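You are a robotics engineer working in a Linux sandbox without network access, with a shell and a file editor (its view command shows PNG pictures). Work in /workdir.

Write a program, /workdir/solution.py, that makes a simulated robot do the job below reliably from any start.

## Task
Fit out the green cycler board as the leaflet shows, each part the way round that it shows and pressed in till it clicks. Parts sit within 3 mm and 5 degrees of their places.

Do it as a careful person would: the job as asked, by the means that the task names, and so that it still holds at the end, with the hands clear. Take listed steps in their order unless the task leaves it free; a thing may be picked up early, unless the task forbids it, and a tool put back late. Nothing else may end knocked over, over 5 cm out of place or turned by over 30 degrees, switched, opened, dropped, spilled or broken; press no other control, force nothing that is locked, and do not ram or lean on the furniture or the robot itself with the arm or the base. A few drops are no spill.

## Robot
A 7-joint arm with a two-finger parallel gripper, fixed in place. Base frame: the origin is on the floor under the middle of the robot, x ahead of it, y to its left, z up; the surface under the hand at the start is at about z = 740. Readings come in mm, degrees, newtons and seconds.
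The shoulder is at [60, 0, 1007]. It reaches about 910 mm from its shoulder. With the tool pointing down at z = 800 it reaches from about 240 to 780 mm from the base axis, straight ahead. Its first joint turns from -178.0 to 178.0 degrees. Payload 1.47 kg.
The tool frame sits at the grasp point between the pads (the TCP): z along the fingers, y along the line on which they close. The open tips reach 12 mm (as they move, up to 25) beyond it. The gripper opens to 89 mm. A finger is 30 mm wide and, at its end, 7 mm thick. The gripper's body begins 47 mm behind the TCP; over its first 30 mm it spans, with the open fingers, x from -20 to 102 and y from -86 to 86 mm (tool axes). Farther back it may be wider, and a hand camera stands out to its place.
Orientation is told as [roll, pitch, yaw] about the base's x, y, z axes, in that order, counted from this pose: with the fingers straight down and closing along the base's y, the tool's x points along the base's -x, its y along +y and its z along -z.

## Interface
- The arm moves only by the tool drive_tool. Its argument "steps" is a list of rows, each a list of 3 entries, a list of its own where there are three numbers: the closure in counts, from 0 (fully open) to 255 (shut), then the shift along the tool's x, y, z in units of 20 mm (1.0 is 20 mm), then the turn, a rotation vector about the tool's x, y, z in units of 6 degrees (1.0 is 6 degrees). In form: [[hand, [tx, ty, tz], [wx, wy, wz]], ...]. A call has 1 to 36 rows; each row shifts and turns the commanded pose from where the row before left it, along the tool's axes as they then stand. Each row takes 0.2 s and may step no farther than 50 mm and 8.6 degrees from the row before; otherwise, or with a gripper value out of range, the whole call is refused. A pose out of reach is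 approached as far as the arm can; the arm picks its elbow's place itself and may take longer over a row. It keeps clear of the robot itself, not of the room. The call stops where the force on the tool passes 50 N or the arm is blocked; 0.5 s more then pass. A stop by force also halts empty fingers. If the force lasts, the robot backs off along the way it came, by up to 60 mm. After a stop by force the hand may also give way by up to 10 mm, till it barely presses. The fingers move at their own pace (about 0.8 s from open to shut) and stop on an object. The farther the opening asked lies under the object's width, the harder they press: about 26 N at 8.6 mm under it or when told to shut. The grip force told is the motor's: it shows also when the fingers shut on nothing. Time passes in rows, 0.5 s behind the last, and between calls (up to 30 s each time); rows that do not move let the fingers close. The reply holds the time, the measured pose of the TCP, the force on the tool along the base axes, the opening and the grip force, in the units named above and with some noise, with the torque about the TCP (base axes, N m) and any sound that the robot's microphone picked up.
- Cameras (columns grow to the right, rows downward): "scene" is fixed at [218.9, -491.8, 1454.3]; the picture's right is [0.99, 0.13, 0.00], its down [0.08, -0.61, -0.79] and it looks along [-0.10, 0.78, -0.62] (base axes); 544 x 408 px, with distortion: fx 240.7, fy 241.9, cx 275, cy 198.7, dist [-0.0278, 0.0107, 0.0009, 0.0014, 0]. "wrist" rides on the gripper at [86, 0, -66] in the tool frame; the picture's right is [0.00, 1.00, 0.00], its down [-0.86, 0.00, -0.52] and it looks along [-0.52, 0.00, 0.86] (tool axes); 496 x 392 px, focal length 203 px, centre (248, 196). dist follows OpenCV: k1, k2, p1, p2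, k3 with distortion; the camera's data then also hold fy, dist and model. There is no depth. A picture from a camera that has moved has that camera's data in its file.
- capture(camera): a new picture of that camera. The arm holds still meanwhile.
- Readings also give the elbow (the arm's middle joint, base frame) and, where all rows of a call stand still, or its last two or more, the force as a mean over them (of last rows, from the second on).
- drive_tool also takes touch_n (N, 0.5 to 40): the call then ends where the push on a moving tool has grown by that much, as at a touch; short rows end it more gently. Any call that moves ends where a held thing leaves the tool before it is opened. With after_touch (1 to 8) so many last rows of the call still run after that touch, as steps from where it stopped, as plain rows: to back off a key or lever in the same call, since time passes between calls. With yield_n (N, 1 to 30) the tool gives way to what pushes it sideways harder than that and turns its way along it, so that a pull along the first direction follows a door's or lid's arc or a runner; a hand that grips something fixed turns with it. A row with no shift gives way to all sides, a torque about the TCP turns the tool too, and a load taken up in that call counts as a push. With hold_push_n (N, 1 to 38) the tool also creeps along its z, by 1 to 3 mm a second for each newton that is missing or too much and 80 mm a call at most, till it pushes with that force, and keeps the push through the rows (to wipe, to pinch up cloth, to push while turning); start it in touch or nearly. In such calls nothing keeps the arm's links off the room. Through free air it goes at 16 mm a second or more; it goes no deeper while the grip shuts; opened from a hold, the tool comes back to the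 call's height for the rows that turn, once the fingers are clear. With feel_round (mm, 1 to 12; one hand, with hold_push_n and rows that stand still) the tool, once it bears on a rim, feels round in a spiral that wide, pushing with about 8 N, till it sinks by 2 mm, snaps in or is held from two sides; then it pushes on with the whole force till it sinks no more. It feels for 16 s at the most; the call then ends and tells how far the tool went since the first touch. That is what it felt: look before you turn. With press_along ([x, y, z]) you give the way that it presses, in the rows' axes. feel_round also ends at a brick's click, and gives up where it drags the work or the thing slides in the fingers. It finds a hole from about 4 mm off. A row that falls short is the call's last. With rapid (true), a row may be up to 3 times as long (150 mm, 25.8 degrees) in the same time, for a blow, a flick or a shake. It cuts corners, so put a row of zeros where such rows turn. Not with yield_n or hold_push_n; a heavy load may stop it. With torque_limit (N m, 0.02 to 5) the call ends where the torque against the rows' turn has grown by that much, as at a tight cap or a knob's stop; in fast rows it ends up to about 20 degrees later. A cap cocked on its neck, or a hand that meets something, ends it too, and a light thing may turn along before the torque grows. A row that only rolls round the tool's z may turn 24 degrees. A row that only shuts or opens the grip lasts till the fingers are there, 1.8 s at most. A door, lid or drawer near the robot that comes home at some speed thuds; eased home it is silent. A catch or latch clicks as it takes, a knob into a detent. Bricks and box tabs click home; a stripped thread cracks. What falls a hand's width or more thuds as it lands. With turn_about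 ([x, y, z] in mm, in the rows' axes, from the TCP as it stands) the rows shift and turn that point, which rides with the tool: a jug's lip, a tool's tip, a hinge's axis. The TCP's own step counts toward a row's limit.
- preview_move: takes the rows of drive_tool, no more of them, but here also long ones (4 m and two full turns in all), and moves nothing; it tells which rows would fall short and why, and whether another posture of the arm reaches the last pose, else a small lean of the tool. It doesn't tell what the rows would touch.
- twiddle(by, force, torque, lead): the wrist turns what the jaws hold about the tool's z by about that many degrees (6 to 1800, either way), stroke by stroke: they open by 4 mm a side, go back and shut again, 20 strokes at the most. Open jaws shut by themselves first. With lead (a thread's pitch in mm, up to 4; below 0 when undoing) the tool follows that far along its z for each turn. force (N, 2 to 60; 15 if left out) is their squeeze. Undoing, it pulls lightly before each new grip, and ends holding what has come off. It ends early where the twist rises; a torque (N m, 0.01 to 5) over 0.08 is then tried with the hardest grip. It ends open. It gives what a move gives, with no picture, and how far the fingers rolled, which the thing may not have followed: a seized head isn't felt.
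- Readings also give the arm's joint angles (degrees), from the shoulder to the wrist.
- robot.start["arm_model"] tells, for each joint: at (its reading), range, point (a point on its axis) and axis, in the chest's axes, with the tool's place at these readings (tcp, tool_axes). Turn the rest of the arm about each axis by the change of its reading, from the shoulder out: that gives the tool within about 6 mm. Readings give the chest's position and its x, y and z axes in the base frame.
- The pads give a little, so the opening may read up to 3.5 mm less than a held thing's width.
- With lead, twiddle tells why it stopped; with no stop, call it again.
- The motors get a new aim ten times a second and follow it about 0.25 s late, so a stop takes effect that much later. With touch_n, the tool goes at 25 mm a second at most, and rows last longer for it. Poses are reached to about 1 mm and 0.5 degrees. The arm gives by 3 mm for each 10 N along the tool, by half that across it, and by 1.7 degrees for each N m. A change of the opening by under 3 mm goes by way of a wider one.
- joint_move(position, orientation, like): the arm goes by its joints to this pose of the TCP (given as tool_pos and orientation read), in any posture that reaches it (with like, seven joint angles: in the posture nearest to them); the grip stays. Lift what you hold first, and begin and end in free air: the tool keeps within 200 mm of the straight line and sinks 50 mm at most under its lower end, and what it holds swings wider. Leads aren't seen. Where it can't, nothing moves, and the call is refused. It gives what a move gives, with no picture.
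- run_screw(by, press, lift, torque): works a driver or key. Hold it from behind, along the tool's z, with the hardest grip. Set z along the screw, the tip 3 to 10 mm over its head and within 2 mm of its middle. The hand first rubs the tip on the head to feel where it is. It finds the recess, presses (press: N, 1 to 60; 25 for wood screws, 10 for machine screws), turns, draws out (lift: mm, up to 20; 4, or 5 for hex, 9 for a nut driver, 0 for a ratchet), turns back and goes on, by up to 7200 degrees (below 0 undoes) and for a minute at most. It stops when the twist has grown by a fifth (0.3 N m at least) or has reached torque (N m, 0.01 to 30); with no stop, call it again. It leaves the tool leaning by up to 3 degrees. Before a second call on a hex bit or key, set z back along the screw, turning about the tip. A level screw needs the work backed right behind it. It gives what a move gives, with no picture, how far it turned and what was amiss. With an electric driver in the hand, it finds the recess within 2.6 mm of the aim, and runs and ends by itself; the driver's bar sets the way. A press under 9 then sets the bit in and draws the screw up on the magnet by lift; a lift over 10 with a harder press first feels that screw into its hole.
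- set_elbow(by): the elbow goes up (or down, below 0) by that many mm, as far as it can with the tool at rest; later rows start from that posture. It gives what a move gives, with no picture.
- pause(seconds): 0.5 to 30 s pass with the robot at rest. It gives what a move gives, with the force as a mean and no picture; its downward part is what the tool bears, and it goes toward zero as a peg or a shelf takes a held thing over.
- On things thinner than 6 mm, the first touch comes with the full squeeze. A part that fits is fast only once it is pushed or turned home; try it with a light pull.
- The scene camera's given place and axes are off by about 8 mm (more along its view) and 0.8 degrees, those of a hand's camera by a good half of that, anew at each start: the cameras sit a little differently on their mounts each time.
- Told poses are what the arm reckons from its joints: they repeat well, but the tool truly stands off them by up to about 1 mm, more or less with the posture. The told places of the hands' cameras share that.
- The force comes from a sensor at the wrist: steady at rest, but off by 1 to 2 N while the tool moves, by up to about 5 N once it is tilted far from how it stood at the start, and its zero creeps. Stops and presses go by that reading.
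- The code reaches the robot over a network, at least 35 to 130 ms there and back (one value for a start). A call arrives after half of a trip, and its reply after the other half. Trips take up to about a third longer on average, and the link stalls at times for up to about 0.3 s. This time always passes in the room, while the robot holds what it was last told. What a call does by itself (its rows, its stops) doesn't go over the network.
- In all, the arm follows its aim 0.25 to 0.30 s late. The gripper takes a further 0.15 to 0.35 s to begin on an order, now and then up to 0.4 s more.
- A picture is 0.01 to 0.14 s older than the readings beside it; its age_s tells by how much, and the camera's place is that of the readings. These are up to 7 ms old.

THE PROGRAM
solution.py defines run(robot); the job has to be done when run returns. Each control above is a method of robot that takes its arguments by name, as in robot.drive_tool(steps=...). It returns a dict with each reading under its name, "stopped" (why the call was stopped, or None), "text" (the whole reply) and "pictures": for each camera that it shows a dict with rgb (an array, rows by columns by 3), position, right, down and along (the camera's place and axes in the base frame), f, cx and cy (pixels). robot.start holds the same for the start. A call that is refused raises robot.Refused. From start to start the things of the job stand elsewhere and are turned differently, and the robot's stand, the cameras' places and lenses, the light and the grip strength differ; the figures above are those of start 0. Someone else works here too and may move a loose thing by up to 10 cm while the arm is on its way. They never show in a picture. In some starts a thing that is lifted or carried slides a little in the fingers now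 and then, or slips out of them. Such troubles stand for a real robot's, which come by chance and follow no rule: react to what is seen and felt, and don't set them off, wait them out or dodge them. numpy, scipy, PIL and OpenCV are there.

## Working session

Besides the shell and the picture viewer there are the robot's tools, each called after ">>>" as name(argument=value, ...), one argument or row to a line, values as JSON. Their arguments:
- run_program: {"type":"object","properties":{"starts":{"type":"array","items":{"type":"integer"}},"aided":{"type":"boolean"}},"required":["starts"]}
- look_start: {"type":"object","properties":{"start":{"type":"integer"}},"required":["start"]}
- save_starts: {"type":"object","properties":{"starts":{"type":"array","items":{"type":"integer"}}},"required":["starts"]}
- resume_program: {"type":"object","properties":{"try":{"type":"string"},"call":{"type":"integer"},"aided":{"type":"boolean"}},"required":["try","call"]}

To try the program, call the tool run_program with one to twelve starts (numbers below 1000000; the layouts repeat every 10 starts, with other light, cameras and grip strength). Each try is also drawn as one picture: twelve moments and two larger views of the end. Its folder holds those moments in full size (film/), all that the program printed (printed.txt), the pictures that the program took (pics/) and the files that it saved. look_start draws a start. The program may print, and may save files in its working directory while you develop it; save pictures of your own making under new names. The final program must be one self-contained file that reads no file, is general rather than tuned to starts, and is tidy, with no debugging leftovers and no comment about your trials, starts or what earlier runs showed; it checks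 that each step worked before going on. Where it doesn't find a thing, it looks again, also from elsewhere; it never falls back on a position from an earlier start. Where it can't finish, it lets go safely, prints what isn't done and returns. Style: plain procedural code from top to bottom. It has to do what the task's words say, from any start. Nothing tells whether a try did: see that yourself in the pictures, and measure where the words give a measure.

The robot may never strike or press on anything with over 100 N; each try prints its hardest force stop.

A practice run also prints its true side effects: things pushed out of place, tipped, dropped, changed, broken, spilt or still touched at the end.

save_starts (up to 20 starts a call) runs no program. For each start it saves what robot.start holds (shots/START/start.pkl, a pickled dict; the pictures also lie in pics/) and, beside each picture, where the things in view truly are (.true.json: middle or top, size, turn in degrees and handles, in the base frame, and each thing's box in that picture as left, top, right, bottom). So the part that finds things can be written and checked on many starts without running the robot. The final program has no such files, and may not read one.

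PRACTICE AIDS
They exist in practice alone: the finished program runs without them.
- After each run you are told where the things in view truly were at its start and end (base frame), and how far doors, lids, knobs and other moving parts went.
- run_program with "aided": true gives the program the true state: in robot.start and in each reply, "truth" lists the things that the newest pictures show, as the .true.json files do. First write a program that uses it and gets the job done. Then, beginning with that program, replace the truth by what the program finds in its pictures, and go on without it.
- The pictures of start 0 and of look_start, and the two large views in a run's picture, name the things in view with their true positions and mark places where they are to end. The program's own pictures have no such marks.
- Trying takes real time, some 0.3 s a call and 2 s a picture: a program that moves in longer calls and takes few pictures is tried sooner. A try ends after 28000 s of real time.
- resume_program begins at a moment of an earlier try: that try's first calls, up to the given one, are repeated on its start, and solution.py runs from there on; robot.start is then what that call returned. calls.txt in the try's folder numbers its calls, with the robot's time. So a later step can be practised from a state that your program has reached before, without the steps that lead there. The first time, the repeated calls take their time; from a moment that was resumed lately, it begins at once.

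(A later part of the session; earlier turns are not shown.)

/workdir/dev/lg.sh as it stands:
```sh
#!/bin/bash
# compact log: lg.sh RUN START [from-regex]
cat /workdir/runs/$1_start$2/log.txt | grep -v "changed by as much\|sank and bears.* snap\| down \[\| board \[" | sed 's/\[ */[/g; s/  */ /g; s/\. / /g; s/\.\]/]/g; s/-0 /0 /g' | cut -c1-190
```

>>> run_program(
  starts=[22,24,27,28,20,26],
  aided=true,
)

```text
start 22: the program ran to its end; ended at 1790 s after 986 calls; force stops 0; side effects: none; picture: runs/023_start22/film.png
truly, at the start (base frame, mm): blue relay middle [430.0, 118.0, 758.0], turned -175.0 degrees; red fuse middle [216.0, 311.0, 744.0], turned -93.0 degrees; terminal block middle [514.0, 40.0, 753.0], turned 15.0 degrees; grey relay middle [299.0, 251.0, 758.0], turned -131.0 degrees; yellow fuse middle [169.0, 339.0, 744.0], turned -37.0 degrees; terminal block middle [484.0, 70.0, 753.0], turned -7.0 degrees; grey relay middle [337.0, 362.0, 758.0], turned 130.0 degrees; blue fuse middle [387.0, 584.0, 744.0], turned 129.0 degrees; terminal block middle [718.0, -35.0, 753.0], turned -82.0 degrees; blue relay middle [153.0, 479.0, 758.0], turned 89.0 degrees; green fuse middle [122.0, 413.0, 744.0], turned 142.0 degrees; terminal block middle [382.0, 225.0, 753.0], turned 136.0 degrees; converter module middle [699.0, 144.0, 760.0], turned -45.0 degrees; display module middle [606.0, 147.0, 752.0], turned 52.0 degrees; red knob middle [533.0, 175.0, 764.0], turned -107.0 degrees; white knob middle [499.0, 276.0, 764.0], turned -49.0 degrees
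truly, at the end (base frame, mm): blue relay middle [542.0, 285.0, 776.0], turned -45.0 degrees; red fuse middle [399.0, 353.0, 774.0], turned 135.0 degrees; terminal block middle [401.0, 285.0, 771.0], turned -45.0 degrees; grey relay middle [472.0, 356.0, 776.0], turned -45.0 degrees; yellow fuse middle [434.0, 318.0, 774.0], turned 135.0 degrees; terminal block middle [436.0, 250.0, 771.0], turned -45.0 degrees; grey relay middle [506.0, 320.0, 776.0], turned -45.0 degrees; blue fuse middle [387.0, 584.0, 744.0], turned 129.0 degrees; terminal block middle [472.0, 214.0, 771.0], turned -45.0 degrees; blue relay middle [436.0, 391.0, 776.0], turned -45.0 degrees; green fuse middle [505.0, 247.0, 774.0], turned 135.0 degrees; terminal block middle [366.0, 320.0, 771.0], turned -45.0 degrees; converter module middle [600.0, 230.0, 768.0], turned -45.0 degrees; display module middle [563.0, 192.0, 768.0], turned -45.0 degrees; red knob middle [512.0, 177.0, 772.0], turned 143.0 degrees; white knob middle [547.0, 141.0, 772.0], turned -119.0 degrees
Not done: the blue fuse at (-25, -8) on the board.

start 24: the simulator could not run this start; take another

start 27: the program ran to its end; ended at 1801 s after 1009 calls; force stops 0; side effects: none; picture: runs/023_start27/film.png
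truly, at the start (base frame, mm): blue relay middle [359.0, 387.0, 756.0], turned 44.0 degrees; red fuse middle [68.0, 385.0, 744.0], turned -43.0 degrees; terminal block middle [591.0, 113.0, 755.0], turned 134.0 degrees; grey relay middle [110.0, 354.0, 758.0], turned -42.0 degrees; yellow fuse middle [271.0, 215.0, 744.0], turned -33.0 degrees; terminal block middle [359.0, 152.0, 751.0], turned -94.0 degrees; grey relay middle [461.0, 608.0, 758.0], turned 143.0 degrees; blue fuse middle [310.0, 244.0, 747.0], turned 34.0 degrees; terminal block middle [757.0, 123.0, 753.0], turned -135.0 degrees; blue relay middle [128.0, 459.0, 758.0], turned 147.0 degrees; green fuse middle [137.0, 319.0, 744.0], turned 52.0 degrees; terminal block middle [462.0, -13.0, 753.0], turned 28.0 degrees; converter module middle [443.0, 64.0, 750.0], turned -21.0 degrees; display module middle [800.0, 148.0, 750.0], turned -26.0 degrees; red knob middle [528.0, -13.0, 765.0], turned -144.0 degrees; white knob middle [761.0, 49.0, 765.0], turned 160.0 degrees
truly, at the end (base frame, mm): blue relay middle [507.0, 249.0, 776.0], turned -46.0 degrees; red fuse middle [364.0, 318.0, 774.0], turned 135.0 degrees; terminal block middle [415.0, 193.0, 770.0], turned 140.0 degrees; grey relay middle [436.0, 320.0, 776.0], turned -45.0 degrees; yellow fuse middle [399.0, 283.0, 774.0], turned -45.0 degrees; terminal block middle [359.0, 152.0, 751.0], turned -94.0 degrees; grey relay middle [472.0, 285.0, 776.0], turned -45.0 degrees; blue fuse middle [434.0, 247.0, 774.0], turned 135.0 degrees; terminal block middle [330.0, 285.0, 771.0], turned -45.0 degrees; blue relay middle [401.0, 356.0, 776.0], turned -45.0 degrees; green fuse middle [470.0, 212.0, 774.0], turned 135.0 degrees;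 terminal block middle [366.0, 250.0, 771.0], turned -45.0 degrees; converter module middle [443.0, 64.0, 750.0], turned -21.0 degrees; display module middle [800.0, 148.0, 750.0], turned -26.0 degrees; white knob middle [761.0, 49.0, 765.0], turned 160.0 degrees; relay holder middle [246.0, 416.0, 748.0], turned -45.0 degrees
ABORT hits 0 t 1800 pics 132

start 28: the program ran to its end; ended at 1801 s after 973 calls; force stops 0; side effects: none; picture: runs/023_start28/film.png
truly, at the start (base frame, mm): blue relay middle [412.0, 619.0, 758.0], turned 93.0 degrees; red fuse middle [330.0, 271.0, 744.0], turned 174.0 degrees; terminal block middle [894.0, 145.0, 753.0], turned 88.0 degrees; grey relay middle [414.0, 445.0, 758.0], turned -131.0 degrees; yellow fuse middle [353.0, 219.0, 744.0], turned -52.0 degrees; terminal block middle [565.0, -48.0, 753.0], turned 59.0 degrees; grey relay middle [370.0, 400.0, 758.0], turned -125.0 degrees; blue fuse middle [190.0, 328.0, 744.0], turned 48.0 degrees; terminal block middle [780.0, 24.0, 753.0], turned -126.0 degrees; blue relay middle [194.0, 507.0, 758.0], turned 18.0 degrees; green fuse middle [96.0, 504.0, 744.0], turned -138.0 degrees; terminal block middle [624.0, -104.0, 753.0], turned 86.0 degrees; converter module middle [519.0, 86.0, 750.0], turned -139.0 degrees; display module middle [777.0, 152.0, 755.0], turned 31.0 degrees; red knob middle [650.0, 220.0, 764.0], turned 112.0 degrees; white knob middle [450.0, 66.0, 748.0], turned 81.0 degrees
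truly, at the end (base frame, mm): blue relay middle [543.0, 285.0, 776.0], turned -45.0 degrees; terminal block middle [436.0, 250.0, 771.0], turned -44.0 degrees; grey relay middle [507.0, 320.0, 776.0], turned -45.0 degrees; terminal block middle [472.0, 214.0, 771.0], turned -45.0 degrees; green fuse middle [505.0, 248.0, 774.0], turned 135.0 degrees; terminal block middle [401.0, 285.0, 771.0], turned -45.0 degrees; converter module middle [600.0, 230.0, 768.0], turned -45.0 degrees; display module middle [563.0, 192.0, 768.0], turned -45.0 degrees; red knob middle [389.0, 177.0, 748.0], turned -172.0 degrees; white knob middle [450.0, 66.0, 748.0], turned 81.0 degrees; heat sink middle [600.0, 230.0, 782.0], turned 135.0 degrees; module holder middle [673.0, 59.0, 752.0], turned -45.0 degrees; cycler board leaflet middle [638.0, 416.0, 873.0], turned -45.0 degrees; relay holder middle [281.0, 451.0, 748.0], turned -45.0 degrees
ABORT hits 0 t 1801 pics 147

start 20: the program did not end by itself; ended at 637 s after 413 calls; force stops 0; side effects: none; picture: runs/023_start20/film.png
truly, at the start (base frame, mm): blue relay middle [356.0, 183.0, 758.0], turned -150.0 degrees; red fuse middle [298.0, 560.0, 744.0], turned 23.0 degrees; terminal block middle [413.0, 34.0, 753.0], turned -2.0 degrees; grey relay middle [234.0, 299.0, 758.0], turned 116.0 degrees; yellow fuse middle [429.0, 125.0, 747.0], turned -2.0 degrees; terminal block middle [702.0, 127.0, 751.0], turned -126.0 degrees; grey relay middle [269.0, 182.0, 758.0], turned 54.0 degrees; blue fuse middle [343.0, 646.0, 744.0], turned 179.0 degrees; terminal block middle [772.0, 214.0, 753.0], turned 15.0 degrees; blue relay middle [363.0, 563.0, 758.0], turned 97.0 degrees; green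 fuse middle [78.0, 477.0, 744.0], turned -49.0 degrees; terminal block middle [259.0, 251.0, 753.0], turned 84.0 degrees; converter module middle [623.0, 112.0, 760.0], turned -48.0 degrees; display module middle [371.0, 89.0, 750.0], turned 111.0 degrees; red knob middle [387.0, 237.0, 764.0], turned 146.0 degrees; white knob middle [399.0, 321.0, 764.0], turned -23.0 degrees
truly, at the end (base frame, mm): blue relay middle [365.0, 391.0, 776.0], turned -45.0 degrees; red fuse middle [328.0, 353.0, 774.0], turned -45.0 degrees; terminal block middle [413.0, 34.0, 753.0], turned -2.0 degrees; grey relay middle [436.0, 320.0, 776.0], turned -45.0 degrees; yellow fuse middle [547.0, -20.0, 761.0], turned 45.0 degrees; terminal block middle [702.0, 127.0, 751.0], turned -126.0 degrees; grey relay middle [401.0, 356.0, 776.0], turned -45.0 degrees; blue fuse middle [343.0, 646.0, 744.0], turned 179.0 degrees; blue relay middle [472.0, 285.0, 776.0], turned -45.0 degrees; green fuse middle [78.0, 477.0, 744.0], turned -49.0 degrees; terminal block middle [259.0, 251.0, 753.0], turned 84.0 degrees; converter module middle [623.0, 112.0, 760.0], turned -48.0 degrees; display module middle [371.0, 89.0, 750.0], turned 111.0 degrees; red knob middle [552.0, 62.0, 765.0], turned -32.0 degrees; white knob middle [239.0, 461.0, 765.0], turned 135.0 degrees; heat sink middle [541.0, 136.0, 751.0], turned 46.0 degrees

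start 26: the program ran to its end; ended at 1466 s after 750 calls; force stops 0; side effects: none; picture: runs/023_start26/film.png
truly, at the start (base frame, mm): blue relay middle [373.0, 524.0, 758.0], turned -137.0 degrees; red fuse middle [165.0, 308.0, 744.0], turned -67.0 degrees; terminal block middle [728.0, -177.0, 753.0], turned 47.0 degrees; grey relay middle [450.0, 490.0, 758.0], turned -34.0 degrees; yellow fuse middle [181.0, 363.0, 744.0], turned -111.0 degrees; terminal block middle [549.0, -28.0, 753.0], turned 34.0 degrees; grey relay middle [368.0, 145.0, 753.0], turned -161.0 degrees; blue fuse middle [245.0, 221.0, 744.0], turned 69.0 degrees; terminal block middle [465.0, 65.0, 753.0], turned -113.0 degrees; blue relay middle [324.0, 499.0, 758.0], turned 18.0 degrees; green fuse middle [332.0, 157.0, 744.0], turned 161.0 degrees; terminal block middle [717.0, 91.0, 753.0], turned -122.0 degrees; converter module middle [835.0, -52.0, 753.0], turned -133.0 degrees; display module middle [716.0, -40.0, 760.0], turned -45.0 degrees; red knob middle [875.0, -6.0, 748.0], turned 16.0 degrees; white knob middle [449.0, 12.0, 748.0], turned -39.0 degrees
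truly, at the end (base frame, mm): blue relay middle [578.0, 179.0, 776.0], turned -45.0 degrees; red fuse middle [434.0, 248.0, 774.0], turned 135.0 degrees; terminal block middle [507.0, 108.0, 771.0], turned -45.0 degrees; grey relay middle [507.0, 250.0, 776.0], turned -45.0 degrees; yellow fuse middle [470.0, 212.0, 774.0], turned 135.0 degrees; terminal block middle [401.0, 214.0, 772.0], turned -46.0 degrees; grey relay middle [542.0, 214.0, 776.0], turned -44.0 degrees; blue fuse middle [505.0, 177.0, 774.0], turned -45.0 degrees; terminal block middle [436.0, 179.0, 771.0], turned -45.0 degrees; blue relay middle [471.0, 285.0, 776.0], turned -45.0 degrees; green fuse middle [540.0, 141.0, 774.0], turned 135.0 degrees; terminal block middle [472.0, 144.0, 771.0], turned -45.0 degrees; converter module middle [636.0, 124.0, 768.0], turned -45.0 degrees; display module middle [598.0, 86.0, 769.0], turned -45.0 degrees; red knob middle [547.0, 71.0, 772.0], turned -160.0 degrees; white knob middle [583.0, 35.0, 772.0], turned -119.0 degrees
```

```bash
cd /workdir; ls runs/023_start20 runs/023_start24; cat runs/023_start20/printed.txt | tail; tail -5 runs/023_start20/calls.txt; dev/lg.sh 023 20 | tail -40
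```

```text
runs/023_start20:
calls.txt
film
film.png
log.txt
pics
printed.txt
solution.py

runs/023_start24:
log.txt
pics
printed.txt
solution.py
403 631.5 s drive_tool
404 634.0 s joint_move
405 635.7 s drive_tool
406 636.5 s drive_tool
407 636.9 s capture
 484 #54 shut 28.9 28.8 [-0.2 -0.3 1.1]
 484 #54 out [0 0 -0]
 486 #54 lifted 28.9 [-0.1 -0.4 0.3]
 488 #54 refused 120 0 [58 4 7 136 139 -16 58]
 489 #54 refused 138 0 [58 4 7 136 139 -16 58]
 491 #54 refused 0 145 [-6 -20 61 147 29 31 168]
 492 #54 refused 45 100 [-15 -16 72 149 29 24 168]
 493 #54 refused 0 220 [-31 -20 84 139 27 47 168]
 494 #54 refused 18 220 [-31 -20 84 139 27 47 168]
 494 #54 no way [-339 -49 103] t120 y0 [-125 -30 79] t150 y-90
 504 #54 lost red fuse [-22 -128 4] t90 y91
 512 #54 way 0 45 [1 0 -1 0 -1 0 0]
 525 #57 plan red fuse 10.9 seat [-22 -128 5] t90 y-90 tilt 40.0 50.0 [39 39] carry 2.1 press 6.0
 530 #58 track [0.1 0 -0.1 0.1] c0.32 e0.73
 530 #58 refit red fuse 4 [-22 -128 5] t92 y90 c0.89 e0.78 lead 0.19
 537 #58 shut 28.9 28.8 [-0.4 -0.4 0.5]
 537 #58 out [0 0 -0]
 539 #58 lifted 28.9 [0.3 -0.6 0.3]
 543 #58 way 45 145 [-1 0 1 0 1 0 -0]
 547 #59 in hand [0 0.1 0 -0.8 0 0 ] c0.48 e0.95 [0 0.2 0.5 -0.9 0 0 ] c0.49 e0.95 
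 555 #59 touch [-0.2 0.2 5.6 0.1 0.1 -0.1] [-0.2 -0.3 -2.5]
 558 #59 felt [0.2 0 0 -2.8 0.1 -0.2] [0.1 -1.3 0.2] 1
 558 #59 pushed [0.2 0 0 -2.8 0.1 -0.2] [0.1 -1.3 0.2] 1
 562 #60 standing [0 0 0 0 0 180] c0.58 e0.87
 562 #60 ==== step 5 yellow fuse
 562 #60 plan yellow fuse 13.1 rest [104 -94 8] t97 y-137 tilt 7.0 10.0 [39 39] carry 2.2 press 5.8
 568 #60 way 45 45 [-1 0 0 0 0 0 -0]
 571 #61 track [0.2 -0.2 0.1 0.2] c0.56 e0.87
 571 #61 refit yellow fuse 5 [104 -94 8] t97 y-137 c0.79 e0.72 lead 0.55
 582 #61 shut 28.9 28.8 [-0.2 -1 0.3]
 582 #61 out [-0.8 -0.8 0 ]
 584 #61 lifted 28.9 [-0.5 -0.8 0.1]
 590 #62 in hand [-0.4 0.3 0.2 -1.1 0 0 ] c0.76 e0.55 [-0.5 1 1.2 -2 0 0 ] c0.74 e0.73 
 597 #63 track [-0.4 -0.1 -0.3 0.4] c0.70 e0.72
 597 #63 plan yellow fuse 11.4 rest [290 -117 21] t90 y-90 tilt 0.0 0.0 [39 39] carry 0.8 press 1.8
 607 #64 track [-0.2 0.1 -0.3 0.1] c0.91 e0.75
 622 #65 refit yellow fuse 1 [288 -116 19] t90 y-90 c0.92 e0.82 lead 0.36
 629 #66 refit yellow fuse 2 [289 -116 21] t90 y-90 c0.85 e0.71 lead 0.41
 629 #66 plan yellow fuse 9.3 seat [289 -116 21] t90 y-90 tilt 60.0 30.0 [43 39] carry 2.0 press 5.4
 634 #66 way 45 45 [0 0 0 0 0 0 -0]
```

View /workdir/runs/023_start26/film.png

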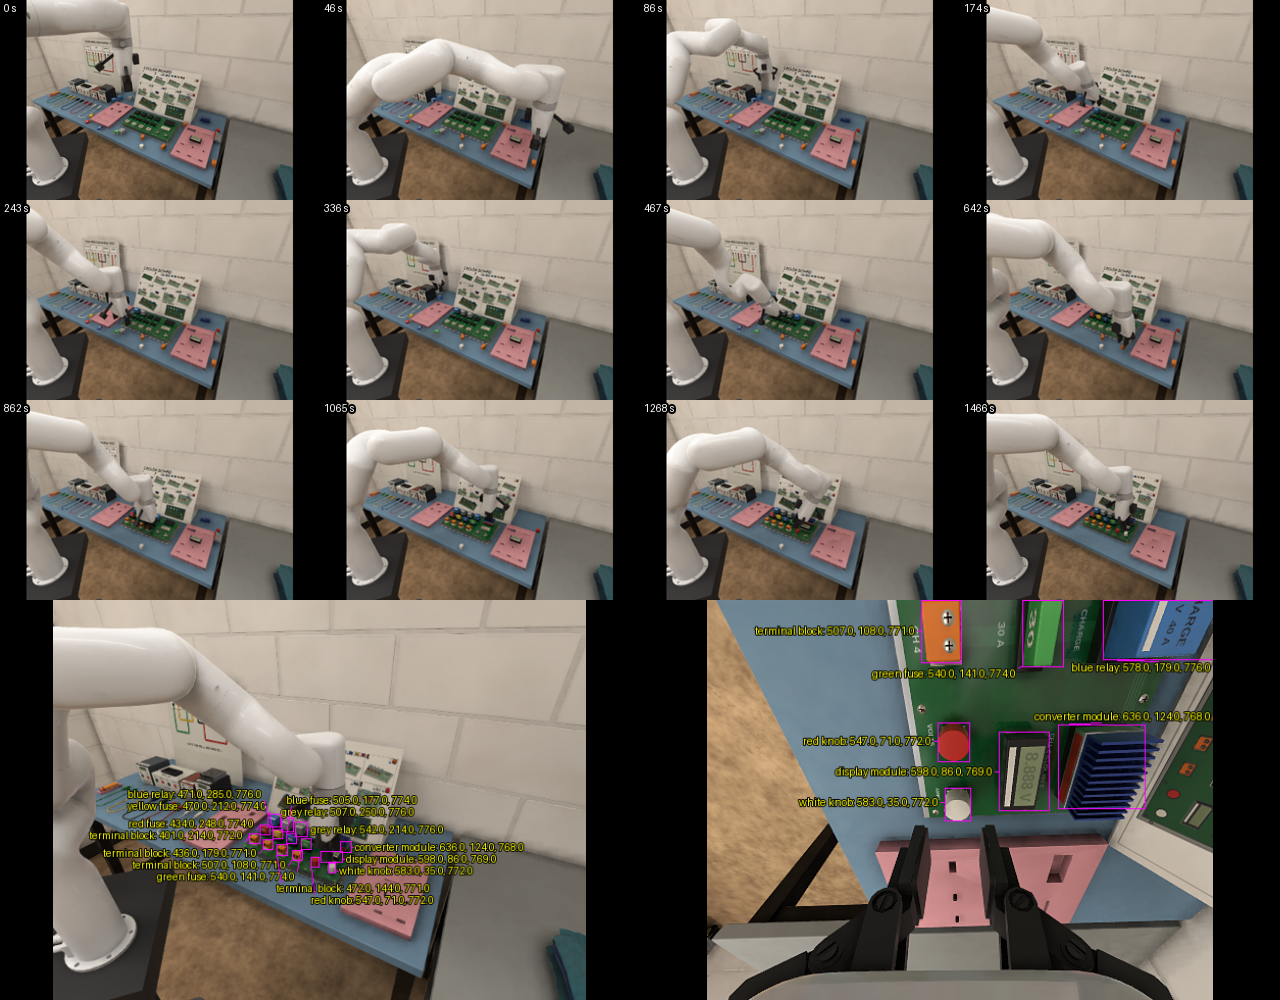

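```bash
cd /workdir && free -m; nproc; cat /sys/fs/cgroup/memory.max /sys/fs/cgroup/memory.peak /sys/fs/cgroup/memory.events 2>/dev/null; ls -la --time-style=full-iso runs/023_start2*/log.txt; cat runs/023_start24/printed.txt; dev/lg.sh 023 24 | tail -5; ls runs/023_start24/pics | wc -l; ls runs/023_start20/pics | tail -3; tail -1 runs/023_start2[2678]/log.txt; df -h /workdir /tmp
```

```text
               total        used        free      shared  buff/cache   available
Mem:            3984         342        3630          13         236        3642
Swap:              0           0           0
2
-rw-r--r-- 1 agent agent 10927 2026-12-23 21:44:41.363339224 +0000 runs/023_start20/log.txt
-rw-r--r-- 1 agent agent 26669 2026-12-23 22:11:42.411389345 +0000 runs/023_start22/log.txt
-rw-r--r-- 1 agent agent 23038 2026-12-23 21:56:24.315360958 +0000 runs/023_start24/log.txt
-rw-r--r-- 1 agent agent 22374 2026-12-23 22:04:20.935375695 +0000 runs/023_start26/log.txt
-rw-r--r-- 1 agent agent 29477 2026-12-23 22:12:18.223390452 +0000 runs/023_start27/log.txt
-rw-r--r-- 1 agent agent 26643 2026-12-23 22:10:32.219387174 +0000 runs/023_start28/log.txt
1245 #90 felt [0.9 0.2 -1.6 0.5 0.1 -1.2] [1.4 4.8 10.7] 1
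1245 #90 pushed [0.9 0.2 -1.6 0.5 0.1 -1.2] [1.4 4.8 10.7] 1
1266 #90 > None pop [-0.5 -0.1 0.6] 27.1
1268 #91 standing [0 0.1 0.8 -0.1 -0.2 -0.1] c0.69 e0.62
1268 #91 ==== step 12 converter
186
452_wrist.png
457_wrist.json
457_wrist.png
Filesystem      Size  Used Avail Use% Mounted on
/dev/vda        252G  3.7G   78G   5% /
/dev/vda        252G  3.7G   78G   5% /tail: option used in invalid context -- 1
```

```bash
cd /workdir && dev/lg.sh 023 26 | grep -v " track \| out \[\| lifted\| shut " | cut -c1-150 | sed -n '1,400p' | awk '/step 8/,0' | head -150
```

```text
 635 #57 ==== step 8 terminal block
 635 #57 plan terminal block 0.8 seat [151 -122 8] t0 y79 tilt 0.0 0.0 [27 27] carry 0.4 press 0.8
 642 #58 refit terminal block 5 [151 -122 8] t1 y79 c0.89 e0.72 lead 0.55
 664 #58 way 0 0 [-12 0 12 0 1 0 -1]
 666 #59 in hand [0 -0.1 -0.2 0 -0.1 0 ] c0.68 e0.68 [-1.8 0 -1.8 0 1 0 ] c0.73 e0.71 
 675 #59 touch [-0.3 0 -0.5 -0.2 0.2 -0.1] [-0.2 1.3 -1.7]
 692 #59 felt [0 0.3 -1.4 1 0.3 2.1] [13 4.5 3.7] 1
 692 #59 pushed [0 0.3 -1.4 1 0.3 2.1] [13 4.5 3.7] 1
 697 #59 > None pop [0.2 -0.4 -0.1] 27.2
 698 #60 standing [0 0.1 1 0 0.1 0.1] c0.75 e0.76
 698 #60 ==== step 9 terminal block
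 698 #60 plan terminal block 0.8 seat [26 -116 9] t1 y-68 tilt 1.0 0.0 [27 27] carry 0.4 press 0.8
 704 #61 refit terminal block 5 [26 -116 8] t0 y-68 c0.78 e0.70 lead 0.51
 722 #61 way 0 0 [-10 0 10 0 0 0 -0]
 724 #62 in hand [-0.3 -0.4 0.4 0 0.8 0 ] c0.98 e0.72 [-0.6 -0.3 0.2 0 5.2 0 ] c1.16 e0.72 
 733 #62 touch [0 0.2 0.5 0 0.2 0.1] [1.2 0.1 -2.3]
 750 #62 felt [-0.3 0.2 -0.6 0.3 -0.3 -1.2] [0 -2.5 12.5] 1
 750 #62 pushed [-0.3 0.2 -0.6 0.3 -0.3 -1.2] [0 -2.5 12.5] 1
 756 #63 standing [0 0.2 -0.2 -0.1 0.1 0.1] c0.80 e0.77
 756 #63 ==== step 10 terminal block
 756 #63 plan terminal block 1.7 seat [186 81 8] t2 y-77 tilt 2.0 0.0 [27 27] carry 0.8 press 1.7
 762 #64 refit terminal block 5 [186 81 8] t2 y-77 c0.93 e0.71 lead 0.51
 784 #65 in hand [-0.3 -0.4 0.2 0 -0.2 0 ] c0.87 e0.55 [-1.4 -0.4 -0.8 0 1 0 ] c0.96 e0.55 
 792 #65 touch [-0.3 0.5 -0.6 -0.3 0.2 0.2] [1.6 -0.5 -1.9]
 802 #65 > stopped in row 10: it sank and bears again, or is held from two sides None [2.1 -1 -0.7] 16.8
 802 #65 felt [-0.1 0.3 -1 -0.1 -0.4 -0.1] [2.1 -1 -0.7] 1
 802 #65 pushed [-0.1 0.3 -1 -0.1 -0.4 -0.1] [2.1 -1 -0.7] 1
 808 #66 standing [0 0.1 0 -0.1 0.1 0.1] c0.86 e0.75
 808 #66 ==== step 11 terminal block
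 808 #66 plan terminal block 1.0 seat [383 -100 8] t3 y93 tilt 3.0 0.0 [32 32] carry 0.5 press 1.0
 813 #67 refit terminal block 5 [383 -100 8] t1 y92 c0.78 e0.69 lead 0.51
 835 #68 in hand [-0.3 -0.1 -0.4 -1.7 0 0 ] c1.03 e0.76 [-0.2 2.1 -2.2 1.7 0 0 ] c1.26 e0.67 
 844 #68 touch [-0.2 -0.7 -0.8 -0.4 0 -0.1] [1.1 -0.1 -1.8]
 862 #68 felt [-0.1 -0.5 -1.5 0.5 -0.5 0.5] [3.8 0.5 5.6] 1
 862 #68 pushed [-0.1 -0.5 -1.5 0.5 -0.5 0.5] [3.8 0.5 5.6] 1
 868 #69 standing [0 -0.1 -0.2 0.1 0 0 ] c0.76 e0.81
 868 #69 ==== step 12 converter
 876 #70 refit converter 5 [369 63 10] t33 y-88 c1.11 e0.68 lead 0.05
 885 #71 refit converter 5 [369 63 10] t33 y-88 c1.12 e0.69 lead 0.05
 896 #72 refit converter 5 [369 63 10] t33 y-88 c1.12 e0.70 lead 0.05
 905 #73 refit converter 5 [369 63 10] t33 y-88 c1.14 e0.71 lead 0.06
 905 #73 plan converter 6.4 rest [369 63 10] t33 y-88 tilt 27.0 60.0 [68 68] carry 0.8 press 1.3
 917 #74 refit converter 5 [369 63 10] t33 y-88 c1.13 e0.74 lead 0.06
 936 #74 way 43 226 [-3 0 3 0 0 0 0]
 940 #75 in hand [-0.1 0.2 -0.3 -2.7 0 0.1] c1.12 e0.86 [0 1 -3.1 3.1 0 0.1] c1.16 e0.86 
 949 #76 plan converter 1.1 seat [-276 28 21] t0 y119 tilt 0.0 0.0 [46 46] carry 0.6 press 1.1
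 954 #76 way 45 53 [1 0 -1 0 0 0 0]
 978 #78 in hand [0.3 -0.3 0.4 0 1.3 0 ] c1.00 e0.82 [-6.7 -0.2 -8.6 0 13.1 0 ] c0.97 e0.50 
 986 #78 touch [-0.9 0 5.7 -0.1 0 -0.3] [-0.4 0.4 0.8]
 990 #78 felt [-1.1 0 -1.3 0.3 -0.1 -0.4] [0.7 0.2 0.6] 1
 990 #78 pushed [-1.1 0 -1.3 0.3 -0.1 -0.4] [0.7 0.2 0.6] 1
 996 #79 standing [0 -0.1 0.3 0 -0.4 0 ] c0.96 e0.91
 996 #79 ==== step 13 heat sink
 996 #79 plan heat sink 6.4 seat [283 184 6] t3 y-175 tilt 47.0 50.0 [66 66] carry 1.2 press 2.2
1006 #79 way 0 135 [1 0 -1 0 0 0 0]
1009 #80 refit heat sink 5 [283 185 6] t4 y5 c1.29 e0.47 lead 0.35
1027 #80 way 91 0 [0 0 1 0 0 0 -0]
1029 #81 in hand [-0.2 -0.4 0.1 1.9 0 0 ] c1.89 e0.45 [-0.2 2 1.1 5.6 0 0 ] c1.91 e0.62 slid
1037 #81 touch [-0.4 -0.4 7.7 -0.1 0.1 -0.1] [-0.6 -0.6 0.4]
1044 #81 > stopped in row 10: it sank and bears again, or is held from two sides None [0.2 0.1 0.6] 56.0
1044 #81 felt [-0.6 1.6 1.3 -0.6 0.5 -0.1] [0.2 0.1 0.6] 0
1048 #81 pushed [-0.5 -0.1 -1.1 -1.1 0.5 0 ] [0.1 1.1 0.8] 1
1053 #82 standing [0 0.3 2.2 -0.1 -0.6 -179.9] c1.66 e0.70
1059 #82 way 0 45 [1 0 -1 0 1 0 -0]
1065 #82 pressed on [-0.2 -0.4 0.6 0.1 0 0 ] [-16.3 -4.2 31.1] 1
1073 #83 standing [-0.1 -0.1 0.1 0 0.3 0 ] c1.87 e0.77
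1073 #83 ==== step 14 display
1073 #83 plan display 1.3 seat [277 -12 17] t1 y0 tilt 1.0 0.0 [36 36] carry 0.5 press 1.0
1079 #84 refit display 5 [277 -12 17] t2 y0 c1.28 e0.66 lead 0.71
1097 #85 in hand [0.1 0.6 -0.1 0 -0.3 0.1] c1.96 e0.78 [-7.3 0.1 -9.5 0 15.3 -0.1] c2.09 e0.44 
1105 #85 touch [0 0.4 6.6 -0.1 0.2 0 ] [-0.8 -1.3 0.5]
1108 #85 felt [0.5 0.3 0 0.5 -0.2 0.2] [0.5 -0.3 -0.3] 1
1108 #85 pushed [0.5 0.3 0 0.5 -0.2 0.2] [0.5 -0.3 -0.3] 1
1114 #86 standing [-0.1 -0.2 -0.1 0.2 -0.2 0.2] c1.58 e0.68
1114 #86 ==== step 15 red knob
1114 #86 plan red knob 3.1 seat [366 125 -0] t1 y102 tilt 31.0 30.0 [30 30] carry 1.0 press 2.0
1144 #87 way 45 45 [1 0 0 0 0 0 0]
1146 #88 in hand [-0.5 0 -0.3 0.6 0 0 ] c0.32 e0.69 [-0.4 -2.3 -2 5.9 0 0 ] c0.39 e0.67 
1156 #88 touch [-0.6 -0.2 0.5 -0.3 -0.1 0.1] [-3.1 0.6 2.3]
1193 #88 > None snap [1.8 1.7 6.1] 19.5
1193 #88 felt [-0.3 -0.2 -1.1 1.4 0.1 2.8] [1.8 1.7 6.1] 1
1193 #88 pushed [-0.3 -0.2 -1.1 1.4 0.1 2.8] [1.8 1.7 6.1] 1
1250 #89 standing [-0.1 0 -0.5 -0.2 -0.1 180 ] c-0.15 e0.81
1250 #89 ==== step 16 white knob
1250 #89 plan white knob 1.5 seat [52 -164 -0] t0 y171 tilt 0.0 0.0 [29.8 30 ] carry 0.7 press 1.5
1398 #91 in hand [-0.2 -0.3 -0.1 2 0 0 ] c0.73 e0.57 [-0.2 -0.8 -0.6 2.5 0 0 ] c0.75 e0.59 
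1442 #91 > None snap [0.2 -0.6 1.4] 19.2
1442 #91 touch [0.2 0.6 -0.8 -0.1 0 -0.1] [0.2 -0.6 1.4]
1459 #91 felt [0.2 0.3 -1.1 -0.4 -0.5 -2.1] [3.2 -0.9 5.8] 1
1459 #91 pushed [0.2 0.3 -1.1 -0.4 -0.5 -2.1] [3.2 -0.9 5.8] 1
1465 #92 standing [-0.1 0 -0.5 0 0 0 ] c0.49 e0.82
1466 #92 end; cpu 174 fitted 17
```

```bash
cd /workdir && awk '$2>1140' runs/023_start26/calls.txt | awk '{printf "%s:%s:%s ", $1,$2,substr($4,1,2)}'; echo; dmesg 2>/dev/null | tail -5; dev/lg.sh 023 22 | grep -v " out \[\| lifted\| shut " | cut -c1-150 | awk '/step 6/,/step 7/' | head -70
```

```text
705:1143.9:jo 706:1145.3:dr 707:1146.2:dr 708:1146.5:ca 709:1148.1:dr 710:1149.3:dr 711:1150.5:dr 712:1151.6:dr 713:1152.9:dr 714:1155.6:dr 715:1193.2:dr 716:1200.4:dr 717:1211.8:dr 718:1237.0:dr 719:1249.7:dr 720:1268.2:ca 721:1279.5:dr 722:1283.0:jo 723:1284.4:dr 724:1285.3:dr 725:1285.6:ca 726:1286.8:dr 727:1288.0:dr 728:1289.1:dr 729:1290.3:dr 730:1291.4:dr 731:1292.6:dr 732:1294.3:dr 733:1314.2:dr 734:1323.1:dr 735:1338.4:dr 736:1369.8:dr 737:1377.5:jo 738:1392.6:dr 739:1397.5:dr 740:1405.7:ca 741:1436.9:dr 742:1439.0:dr 743:1441.6:dr 744:1458.9:dr 745:1460.9:dr 746:1462.0:dr 747:1463.8:dr 748:1464.7:dr 749:1465.0:ca 750:1466.3:dr 
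 564 #52 ==== step 6 blue fuse
 564 #52 plan blue fuse 11.4 rest [-297 142 5] t90 y174 tilt 0.0 0.0 [39 39] carry 0.8 press 1.8
 573 #52 way 0 45 [0 0 1 0 -1 0 0]
 576 #53 lost white knob [-276 -8 17] t1 y-150
 598 #56 plan blue fuse 11.4 rest [-297 142 5] t90 y174 tilt 0.0 0.0 [39 39] carry 0.8 press 1.8
 604 #57 lost white knob [-276 -8 17] t1 y130
 619 #60 plan blue fuse 11.4 rest [-297 142 5] t90 y174 tilt 0.0 0.0 [39 39] carry 0.8 press 1.8
 624 #61 lost white knob [-277 -8 17] t1 y-85
 641 #64 plan blue fuse 11.4 rest [-297 142 5] t90 y174 tilt 0.0 0.0 [39 39] carry 0.8 press 1.8
 648 #65 lost white knob [-276 -8 16] t1 y-135
 665 #68 plan blue fuse 11.4 rest [-297 142 5] t90 y174 tilt 0.0 0.0 [39 39] carry 0.8 press 1.8
 672 #69 lost white knob [-276 -8 17] t0 y179
 689 #72 plan blue fuse 11.4 rest [-297 142 5] t90 y174 tilt 0.0 0.0 [39 39] carry 0.8 press 1.8
 696 #73 lost white knob [-276 -8 17] t1 y146
 713 #76 plan blue fuse 11.4 rest [-297 142 5] t90 y174 tilt 0.0 0.0 [39 39] carry 0.8 press 1.8
 719 #77 lost white knob [-276 -8 17] t0 y-129
 737 #80 plan blue fuse 11.4 rest [-297 142 5] t90 y174 tilt 0.0 0.0 [39 39] carry 0.8 press 1.8
 743 #81 lost white knob [-276 -8 17] t0 y-134
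 761 #84 plan blue fuse 11.4 rest [-297 142 5] t90 y174 tilt 0.0 0.0 [39 39] carry 0.8 press 1.8
 767 #85 lost white knob [-276 -8 17] t1 y-110
 784 #88 plan blue fuse 11.4 rest [-297 142 5] t90 y174 tilt 0.0 0.0 [39 39] carry 0.8 press 1.8
 791 #89 lost white knob [-276 -8 17] t1 y-120
 808 #92 ==== step 7 green fuse
```

```bash
cd /workdir && cat dev/pv.py; python dev/pv.py 023_start22 2 1.2 53 54; dev/lg.sh 023 27 | grep -v " out \[\| lifted\| shut " | cut -c1-150 | awk '/step 9/,0' | head -90
```

```text
# usage: pv.py RUNDIR ncols scale n1 n2 ... ; n or n:z (zoom on fitted part)
import sys,glob; sys.path.insert(0,'/workdir/dev')
from off import *
def load(run):
    d=glob.glob(f'/workdir/runs/{run}*')[0]; return pickle.load(open(d+'/out.pkl','rb'))
def vw(o,n):
    c=o['views'][n]; v=SimpleNamespace(**c); v.lens=None; v.cam=v.told@o['mount']; v.slopes=slopes_of(v.rgb); v.depth=hand_depths(v); return v
def kind(n): return [k for k in KINDS if k.name==n][0]
if __name__=='__main__':
    o=load(sys.argv[1]); nc=int(sys.argv[2]); sc=float(sys.argv[3]); ims=[]
    W,H=int(496*sc),int(392*sc)
    for a in sys.argv[4:]:
        p=a.split(':'); n=int(p[0]); v=vw(o,n)
        if len(p)==1: im=cv2.resize(gam(v.rgb),(W,H),interpolation=cv2.INTER_AREA if sc<1 else cv2.INTER_CUBIC)
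        else:
            fs=[f for f in o['fits'] if f[0]==n]
            if len(p)>3: P=apply(o['board'],[float(x) for x in p[2].split(',')]); half=float(p[3]); items=[]
            else:
                sh=kind(fs[-1][1]); P=apply(fs[-1][2],sh.body.mid); half=float(p[2]) if len(p)>2 else sh.body.half.max()+16; items=[(sh,fs[-1][2])]
            z=zoomv(v,P,half,H,items if p[1]=='z' else ()); im=np.zeros((H,W,3),'u1'); im[:,:H]=z
        cv2.putText(im,a.split(':')[0],(3,14),0,.5,(255,255,0),1); ims.append(im)
    if all(':' in a for a in sys.argv[4:]): ims=[i[:,:H] for i in ims]
    save('a',grid(ims,nc))
1707 #124 ==== step 9 terminal block
1707 #124 plan terminal block 1.8 seat [178 8 12] t40 y178 tilt 40.0 0.0 [27 27] carry 0.6 press 1.2
1714 #125 track [-0.3 -0.2 0.1 0.3] c1.03 e0.65
1714 #125 refit terminal block 5 [178 8 12] t40 y179 c0.90 e0.63 lead 0.38
1734 #125 > stopped in row 1: the held thing left the tool None [0.5 1.6 -1.8] 0.0
1738 #125 lost terminal block [-76 -56 83] t0 y0
1758 #128 plan terminal block 5.2 seat [-268 32 28] t90 y-160 tilt 60.0 30.0 [27 27] carry 0.8 press 2.7
1766 #129 track [-0.1 0 -0.1 0.3] c0.67 e0.59
1780 #129 way 0 120 [2 0 -2 0 0 0 0]
1783 #130 in hand [0.3 0.3 -0.2 0 1.3 0 ] c0.11 e0.41 [-1.5 0.4 -1.2 0 0.5 0 ] c0.19 e0.52 
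1788 #130 touch [-0.5 -0.2 -0.4 0.2 0.3 -0.1] [1.5 1 -3.1]
1798 #130 > stopped in row 10: it sank and bears again, or is held from two sides None [1.1 0.9 -0.3] 17.1
1798 #130 felt [-0.7 -0.2 -0.6 0.8 1.2 -0.6] [1.1 0.9 -0.3] 1
1798 #130 pushed [-0.7 -0.2 -0.6 0.8 1.2 -0.6] [1.1 0.9 -0.3] 1
1800 #131 ABORT hits 0 t 1800 pics 132
1800 #131 end; cpu 275 fitted 9
```

View /tmp/a.png

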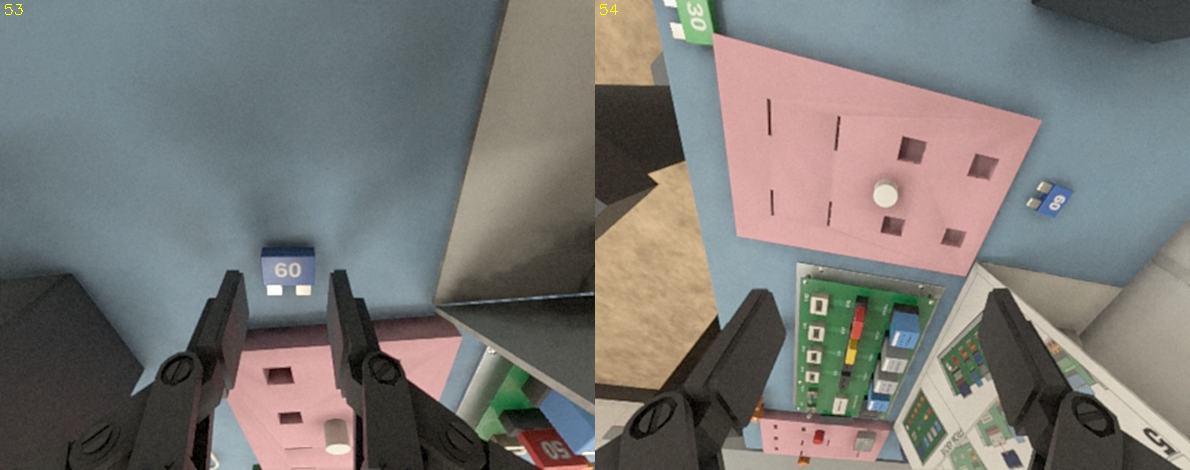

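```bash
cd /workdir && dev/lg.sh 023 27 | grep -v " out \[\| lifted\| shut \| track \|pushed\|felt\|touch\|in hand\| way [0-9]" | cut -c1-130 | awk '{print}' | head -130
```

```text
 112 #20 stock 17 35 [1.2 4.1 9.1 0.1 0.1 0 ]
 112 #20 ==== step 0 blue relay
 112 #20 plan blue relay 0.6 seat [-391 -75 10] t1 y-169 tilt 1.0 0.0 [37 37] carry 0.3 press 0.6
 149 #21 refit blue relay 5 [-391 -75 10] t1 y-169 c0.91 e0.66 lead 0.36
 186 #23 standing [0 -0.1 -0.4 0.2 -0.1 -0.1] c0.78 e0.77
 186 #23 ==== step 1 grey relay
 186 #23 plan grey relay 0.8 seat [-330 -161 10] t1 y3 tilt 1.0 0.0 [37 37] carry 0.5 press 0.8
 194 #24 refit grey relay 5 [-330 -161 10] t1 y3 c1.06 e0.71 lead 0.24
 230 #26 standing [-0.1 0 -0.1 0 -0.3 0 ] c0.86 e0.81
 230 #26 ==== step 2 grey relay
 230 #26 plan grey relay 10.4 seat [-261 266 12] t2 y-173 tilt 51.0 50.0 [41 37] carry 0.6 press 1.1
 247 #27 refit grey relay 5 [-261 266 11] t1 y-172 c1.05 e0.63 lead 0.33
 270 #28 refit grey relay 1 [-261 266 11] t1 y-172 c1.19 e0.72 lead 0.20
 272 #29 refit grey relay 2 [-261 265 11] t0 y-172 c1.15 e0.70 lead 0.17
 272 #29 plan grey relay 10.6 rest [-261 265 11] t0 y-172 tilt 40.0 40.0 [46 37] carry 1.3 press 10.6
 306 #31 refit grey relay 1 [-257 264 24] t159 y-79 c0.88 e0.68 lead 0.03
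 308 #32 refit grey relay 2 [-260 265 11] t1 y-169 c1.19 e0.65 lead 0.25
 308 #32 plan grey relay 10.6 rest [-260 265 11] t1 y-169 tilt 29.0 30.0 [46 37] carry 1.9 press 20.7
 344 #34 refit grey relay 1 [-255 263 23] t159 y-78 c0.89 e0.66 lead 0.03
 346 #35 refit grey relay 2 [-258 263 11] t2 y-168 c1.17 e0.68 lead 0.21
 346 #35 plan grey relay 9.9 seat [-258 263 11] t2 y-168 tilt 38.0 40.0 [41 37] carry 0.9 press 1.9
 380 #37 refit grey relay 1 [-258 263 12] t2 y-167 c1.09 e0.58 lead 0.12
 381 #38 refit grey relay 2 [-258 263 12] t2 y-167 c1.13 e0.62 lead 0.16
 381 #38 plan grey relay 10.9 seat [-258 263 12] t2 y-167 tilt 48.0 50.0 [46 37] carry 0.6 press 1.1
 413 #40 refit grey relay 1 [-258 262 12] t1 y-165 c1.19 e0.69 lead 0.18
 414 #41 refit grey relay 2 [-258 262 11] t2 y-165 c1.20 e0.69 lead 0.21
 414 #41 plan grey relay 10.2 rest [-258 262 11] t2 y-165 tilt 18.0 20.0 [46 37] carry 1.8 press 18.1
 450 #43 refit grey relay 1 [-253 261 13] t6 y-162 c1.13 e0.60 lead 0.06
 456 #44 refit grey relay 2 [-256 261 11] t1 y-163 c1.21 e0.71 lead 0.35
 456 #44 plan grey relay 9.9 seat [-256 261 11] t1 y-163 tilt 40.0 40.0 [45 37] carry 0.7 press 1.1
 493 #46 refit grey relay 1 [-256 260 12] t2 y-163 c1.21 e0.82 lead 0.30
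 494 #47 refit grey relay 2 [-256 260 12] t2 y-163 c1.21 e0.81 lead 0.34
 494 #47 plan grey relay 9.6 seat [-256 260 12] t2 y-163 tilt 20.0 20.0 [46 37] carry 0.7 press 2.0
 560 #49 > None snap [-3.2 -9.2 27.4] 26.7
 569 #50 standing [-0.1 -0.1 -0.2 0.1 0 0.1] c-0.02 e0.67
 569 #50 ==== step 3 blue relay
 569 #50 plan blue relay 4.7 seat [-184 38 11] t53 y90 tilt 23.0 30.0 [37 37] carry 0.7 press 1.8
 577 #51 refit blue relay 5 [-184 38 11] t53 y90 c0.86 e0.66 lead 0.25
 614 #53 standing [0.1 0 0.2 0 0.1 -0.1] c1.26 e0.72
 614 #53 ==== step 4 red fuse
 625 #54 refit red fuse 5 [-381 -164 4] t91 y-178 c0.72 e0.62 lead 0.48
 634 #55 refit red fuse 5 [-381 -164 4] t91 y2 c0.79 e0.65 lead 0.50
 634 #55 plan red fuse 9.6 seat [-381 -164 4] t91 y2 tilt 61.0 30.0 [39 39] carry 2.3 press 6.7
 639 #55 refused 45 45 [104 -11 13 161 -90 53 143]
 644 #55 plan red fuse 11.5 rest [-381 -164 4] t91 y2 tilt 2.0 0.0 [39 39] carry 0.9 press 2.2
 654 #56 refit red fuse 5 [-381 -164 4] t91 y-178 c0.86 e0.67 lead 0.49
 681 #58 plan red fuse 7.8 seat [-267 34 21] t90 y-60 tilt 60.0 30.0 [39 39] carry 2.0 press 5.4
 704 #59 refused 0 0 [113 6 -76 137 -141 -15 -42]
 704 #59 refused 1 0 [113 6 -76 137 -141 -15 -42]
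 704 #59 refused 0 145 [75 -13 -30 149 -14 27 -168]
 704 #59 refused 1 145 [75 -13 -30 149 -14 27 -168]
 704 #59 refused 0 200 [139 -9 -92 137 -14 43 -168]
 704 #59 refused 1 200 [139 -9 -92 137 -14 43 -168]
 704 #59 no way [-288 21 103] t119 y29 [-125 -30 78] t150 y-90
 719 #61 plan red fuse 10.3 seat [-267 33 21] t90 y-60 tilt 60.0 30.0 [39 39] carry 2.0 press 5.4
 734 #62 refused 0 90 [56 -28 -27 174 -65 5 -132]
 734 #62 refused 1 90 [56 -28 -27 174 -65 5 -132]
 734 #62 refused 0 145 [74 -13 -29 149 -14 28 -168]
 734 #62 refused 1 145 [74 -13 -29 149 -14 28 -168]
 734 #62 refused 0 220 [117 -10 -71 141 -13 43 -168]
 734 #62 refused 1 220 [117 -10 -71 141 -13 43 -168]
 734 #62 no way [-289 21 103] t119 y30 [-125 -30 79] t150 y-90
 747 #64 plan red fuse 10.8 seat [-268 33 22] t90 y-60 tilt 40.0 50.0 [39 39] carry 2.1 press 6.0
 773 #65 refused 45 120 [47 -19 2 173 5 -24 -2]
 773 #65 refused 47 120 [47 -19 2 173 5 -24 -2]
 797 #67 standing [0 -0.1 0.4 0 -0.2 -180 ] c0.32 e0.80
 797 #67 ==== step 5 yellow fuse
 797 #67 plan yellow fuse 11.8 rest [-116 -151 4] t89 y12 tilt 1.0 0.0 [39 39] carry 0.8 press 1.8
 807 #68 refit yellow fuse 5 [-116 -151 4] t88 y12 c0.90 e0.72 lead 0.60
 834 #70 plan yellow fuse 7.9 seat [-267 34 21] t90 y120 tilt 60.0 30.0 [39 39] carry 2.0 press 5.4
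 858 #71 refused 0 100 [99 -13 -62 150 -24 23 -168]
 858 #71 refused 1 100 [99 -13 -62 150 -24 23 -168]
 858 #71 refused 0 120 [64 -25 -29 158 -25 16 -168]
 858 #71 refused 1 120 [64 -25 -29 158 -25 16 -168]
 858 #71 refused 0 200 [132 -17 -92 136 -24 46 -167]
 858 #71 refused 1 200 [132 -17 -92 136 -24 46 -167]
 858 #71 no way [-289 21 103] t120 y30 [-76 -30 79] t150 y-90
 872 #73 plan yellow fuse 10.4 seat [-268 33 22] t90 y120 tilt 60.0 30.0 [39 39] carry 2.0 press 5.4
 889 #74 refused 0 100 [100 -13 -64 150 -24 23 -168]
 889 #74 refused 1 100 [100 -13 -64 150 -24 23 -168]
 891 #74 refused 45 65 [60 -20 -29 164 -27 5 -168]
 891 #74 refused 46 65 [60 -20 -29 164 -27 5 -168]
 893 #74 refused 0 200 [132 -19 -92 136 -26 47 -165]
 893 #74 refused 1 200 [132 -19 -92 136 -26 47 -165]
 893 #74 no way [-289 21 102] t120 y30 [-75 -30 79] t150 y-90
 906 #76 plan yellow fuse 10.8 seat [-268 34 21] t90 y120 tilt 40.0 50.0 [39 39] carry 2.1 press 6.0
 956 #79 standing [0 -0.1 0.3 0 0 180 ] c0.78 e0.83
 956 #79 ==== step 6 blue fuse
 956 #79 plan blue fuse 13.5 rest [-115 -98 7] t92 y80 tilt 9.0 0.0 [42 42] carry 2.4 press inf
 967 #80 refit blue fuse 5 [-115 -98 8] t93 y80 c0.91 e0.75 lead 0.59
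 992 #81 refit blue fuse 1 [-124 -96 5] t92 y78 c0.94 e0.77 lead 0.40
1005 #82 refit blue fuse 2 [-123 -97 7] t91 y-102 c0.90 e0.78 lead 0.22
1005 #82 plan blue fuse 14.4 rest [-123 -97 7] t91 y-102 tilt 8.0 0.0 [42 42] carry 2.4 press inf
1040 #85 plan blue fuse 7.9 seat [-267 34 21] t90 y120 tilt 60.0 30.0 [39 39] carry 2.0 press 5.4
1092 #88 standing [0.1 0 0.1 0.1 0.1 0 ] c0.66 e0.82
1092 #88 ==== step 7 green fuse
1092 #88 plan green fuse 13.0 rest [-291 -168 4] t91 y-84 tilt 1.0 0.0 [42 42] carry 2.1 press inf
1102 #89 refit green fuse 5 [-292 -168 5] t92 y-83 c0.82 e0.66 lead 0.47
1279 #91 plan green fuse 7.9 seat [-333 -37 21] t90 y-60 tilt 60.0 30.0 [39 39] carry 2.0 press 5.4
1302 #92 refused 45 20 [28 -7 3 154 66 8 103]
1304 #92 refused 0 90 [24 -20 2 167 64 11 101]
1306 #92 refused 45 165 [25 -10 0 148 11 29 151]
1308 #92 refused 0 220 [25 -12 0 141 8 38 154]
1309 #92 refused 45 245 [27 1 0 131 0 48 162]
1309 #92 refused 45 265 [25 -2 0 135 0 48 161]
1309 #92 no way [-312 -24 133] t119 y-150 [25 -30 78] t150 y-90
1312 #92 refused 45 120 [78 19 12 113 -62 82 135]
1315 #92 refused 45 121 [78 19 12 114 -62 82 135]
1317 #92 refused 100 145 [70 14 7 119 -39 55 117]
1317 #92 refused 100 146 [70 14 7 119 -39 55 117]
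1320 #92 refused 45 245 [63 12 2 118 -1 50 81]
1320 #92 refused 45 246 [63 12 2 119 -1 50 81]
1320 #92 no way [-311 -24 163] t119 y-151 [-288 21 66] t120 y29
1331 #92 lost green fuse [15 -152 4] t90 y-60
1348 #95 plan green fuse 12.7 seat [14 -153 5] t91 y120 tilt 41.0 50.0 [43 39] carry 2.1 press 6.0
1356 #96 refit green fuse 4 [14 -153 5] t92 y120 c0.93 e0.80 lead 0.68
1370 #96 refused 45 100 [26 11 -12 125 -146 -27 -59]
1370 #96 refused 45 117 [25 8 -13 128 -145 -27 -62]
1372 #96 refused 0 200 [124 -42 -91 129 -50 62 -162]
1372 #96 refused 0 217 [119 -34 -89 133 -43 56 -167]
1374 #96 refused 120 120 [15 -6 -16 154 -77 -33 -139]
1376 #96 refused 245 0 [20 11 -16 160 -48 -46 -168]
1376 #96 no way [35 -146 136] t180 y-162 [25 -33 75] t130 y-91
1391 #98 plan green fuse 11.9 seat [218 -32 21] t90 y89 tilt 60.0 30.0 [43 39] carry 2.0 press 5.4
1409 #99 refused 0 0 [29 -3 2 151 63 8 105]
1411 #99 refused 13 0 [29 -3 2 151 63 8 105]
1412 #99 refused 0 165 [25 -10 0 148 11 29 150]
1414 #99 refused 45 120 [25 -6 0 149 13 23 148]
1416 #99 refused 0 245 [27 1 0 131 0 48 162]
1417 #99 refused 13 245 [27 1 0 131 0 48 162]
```

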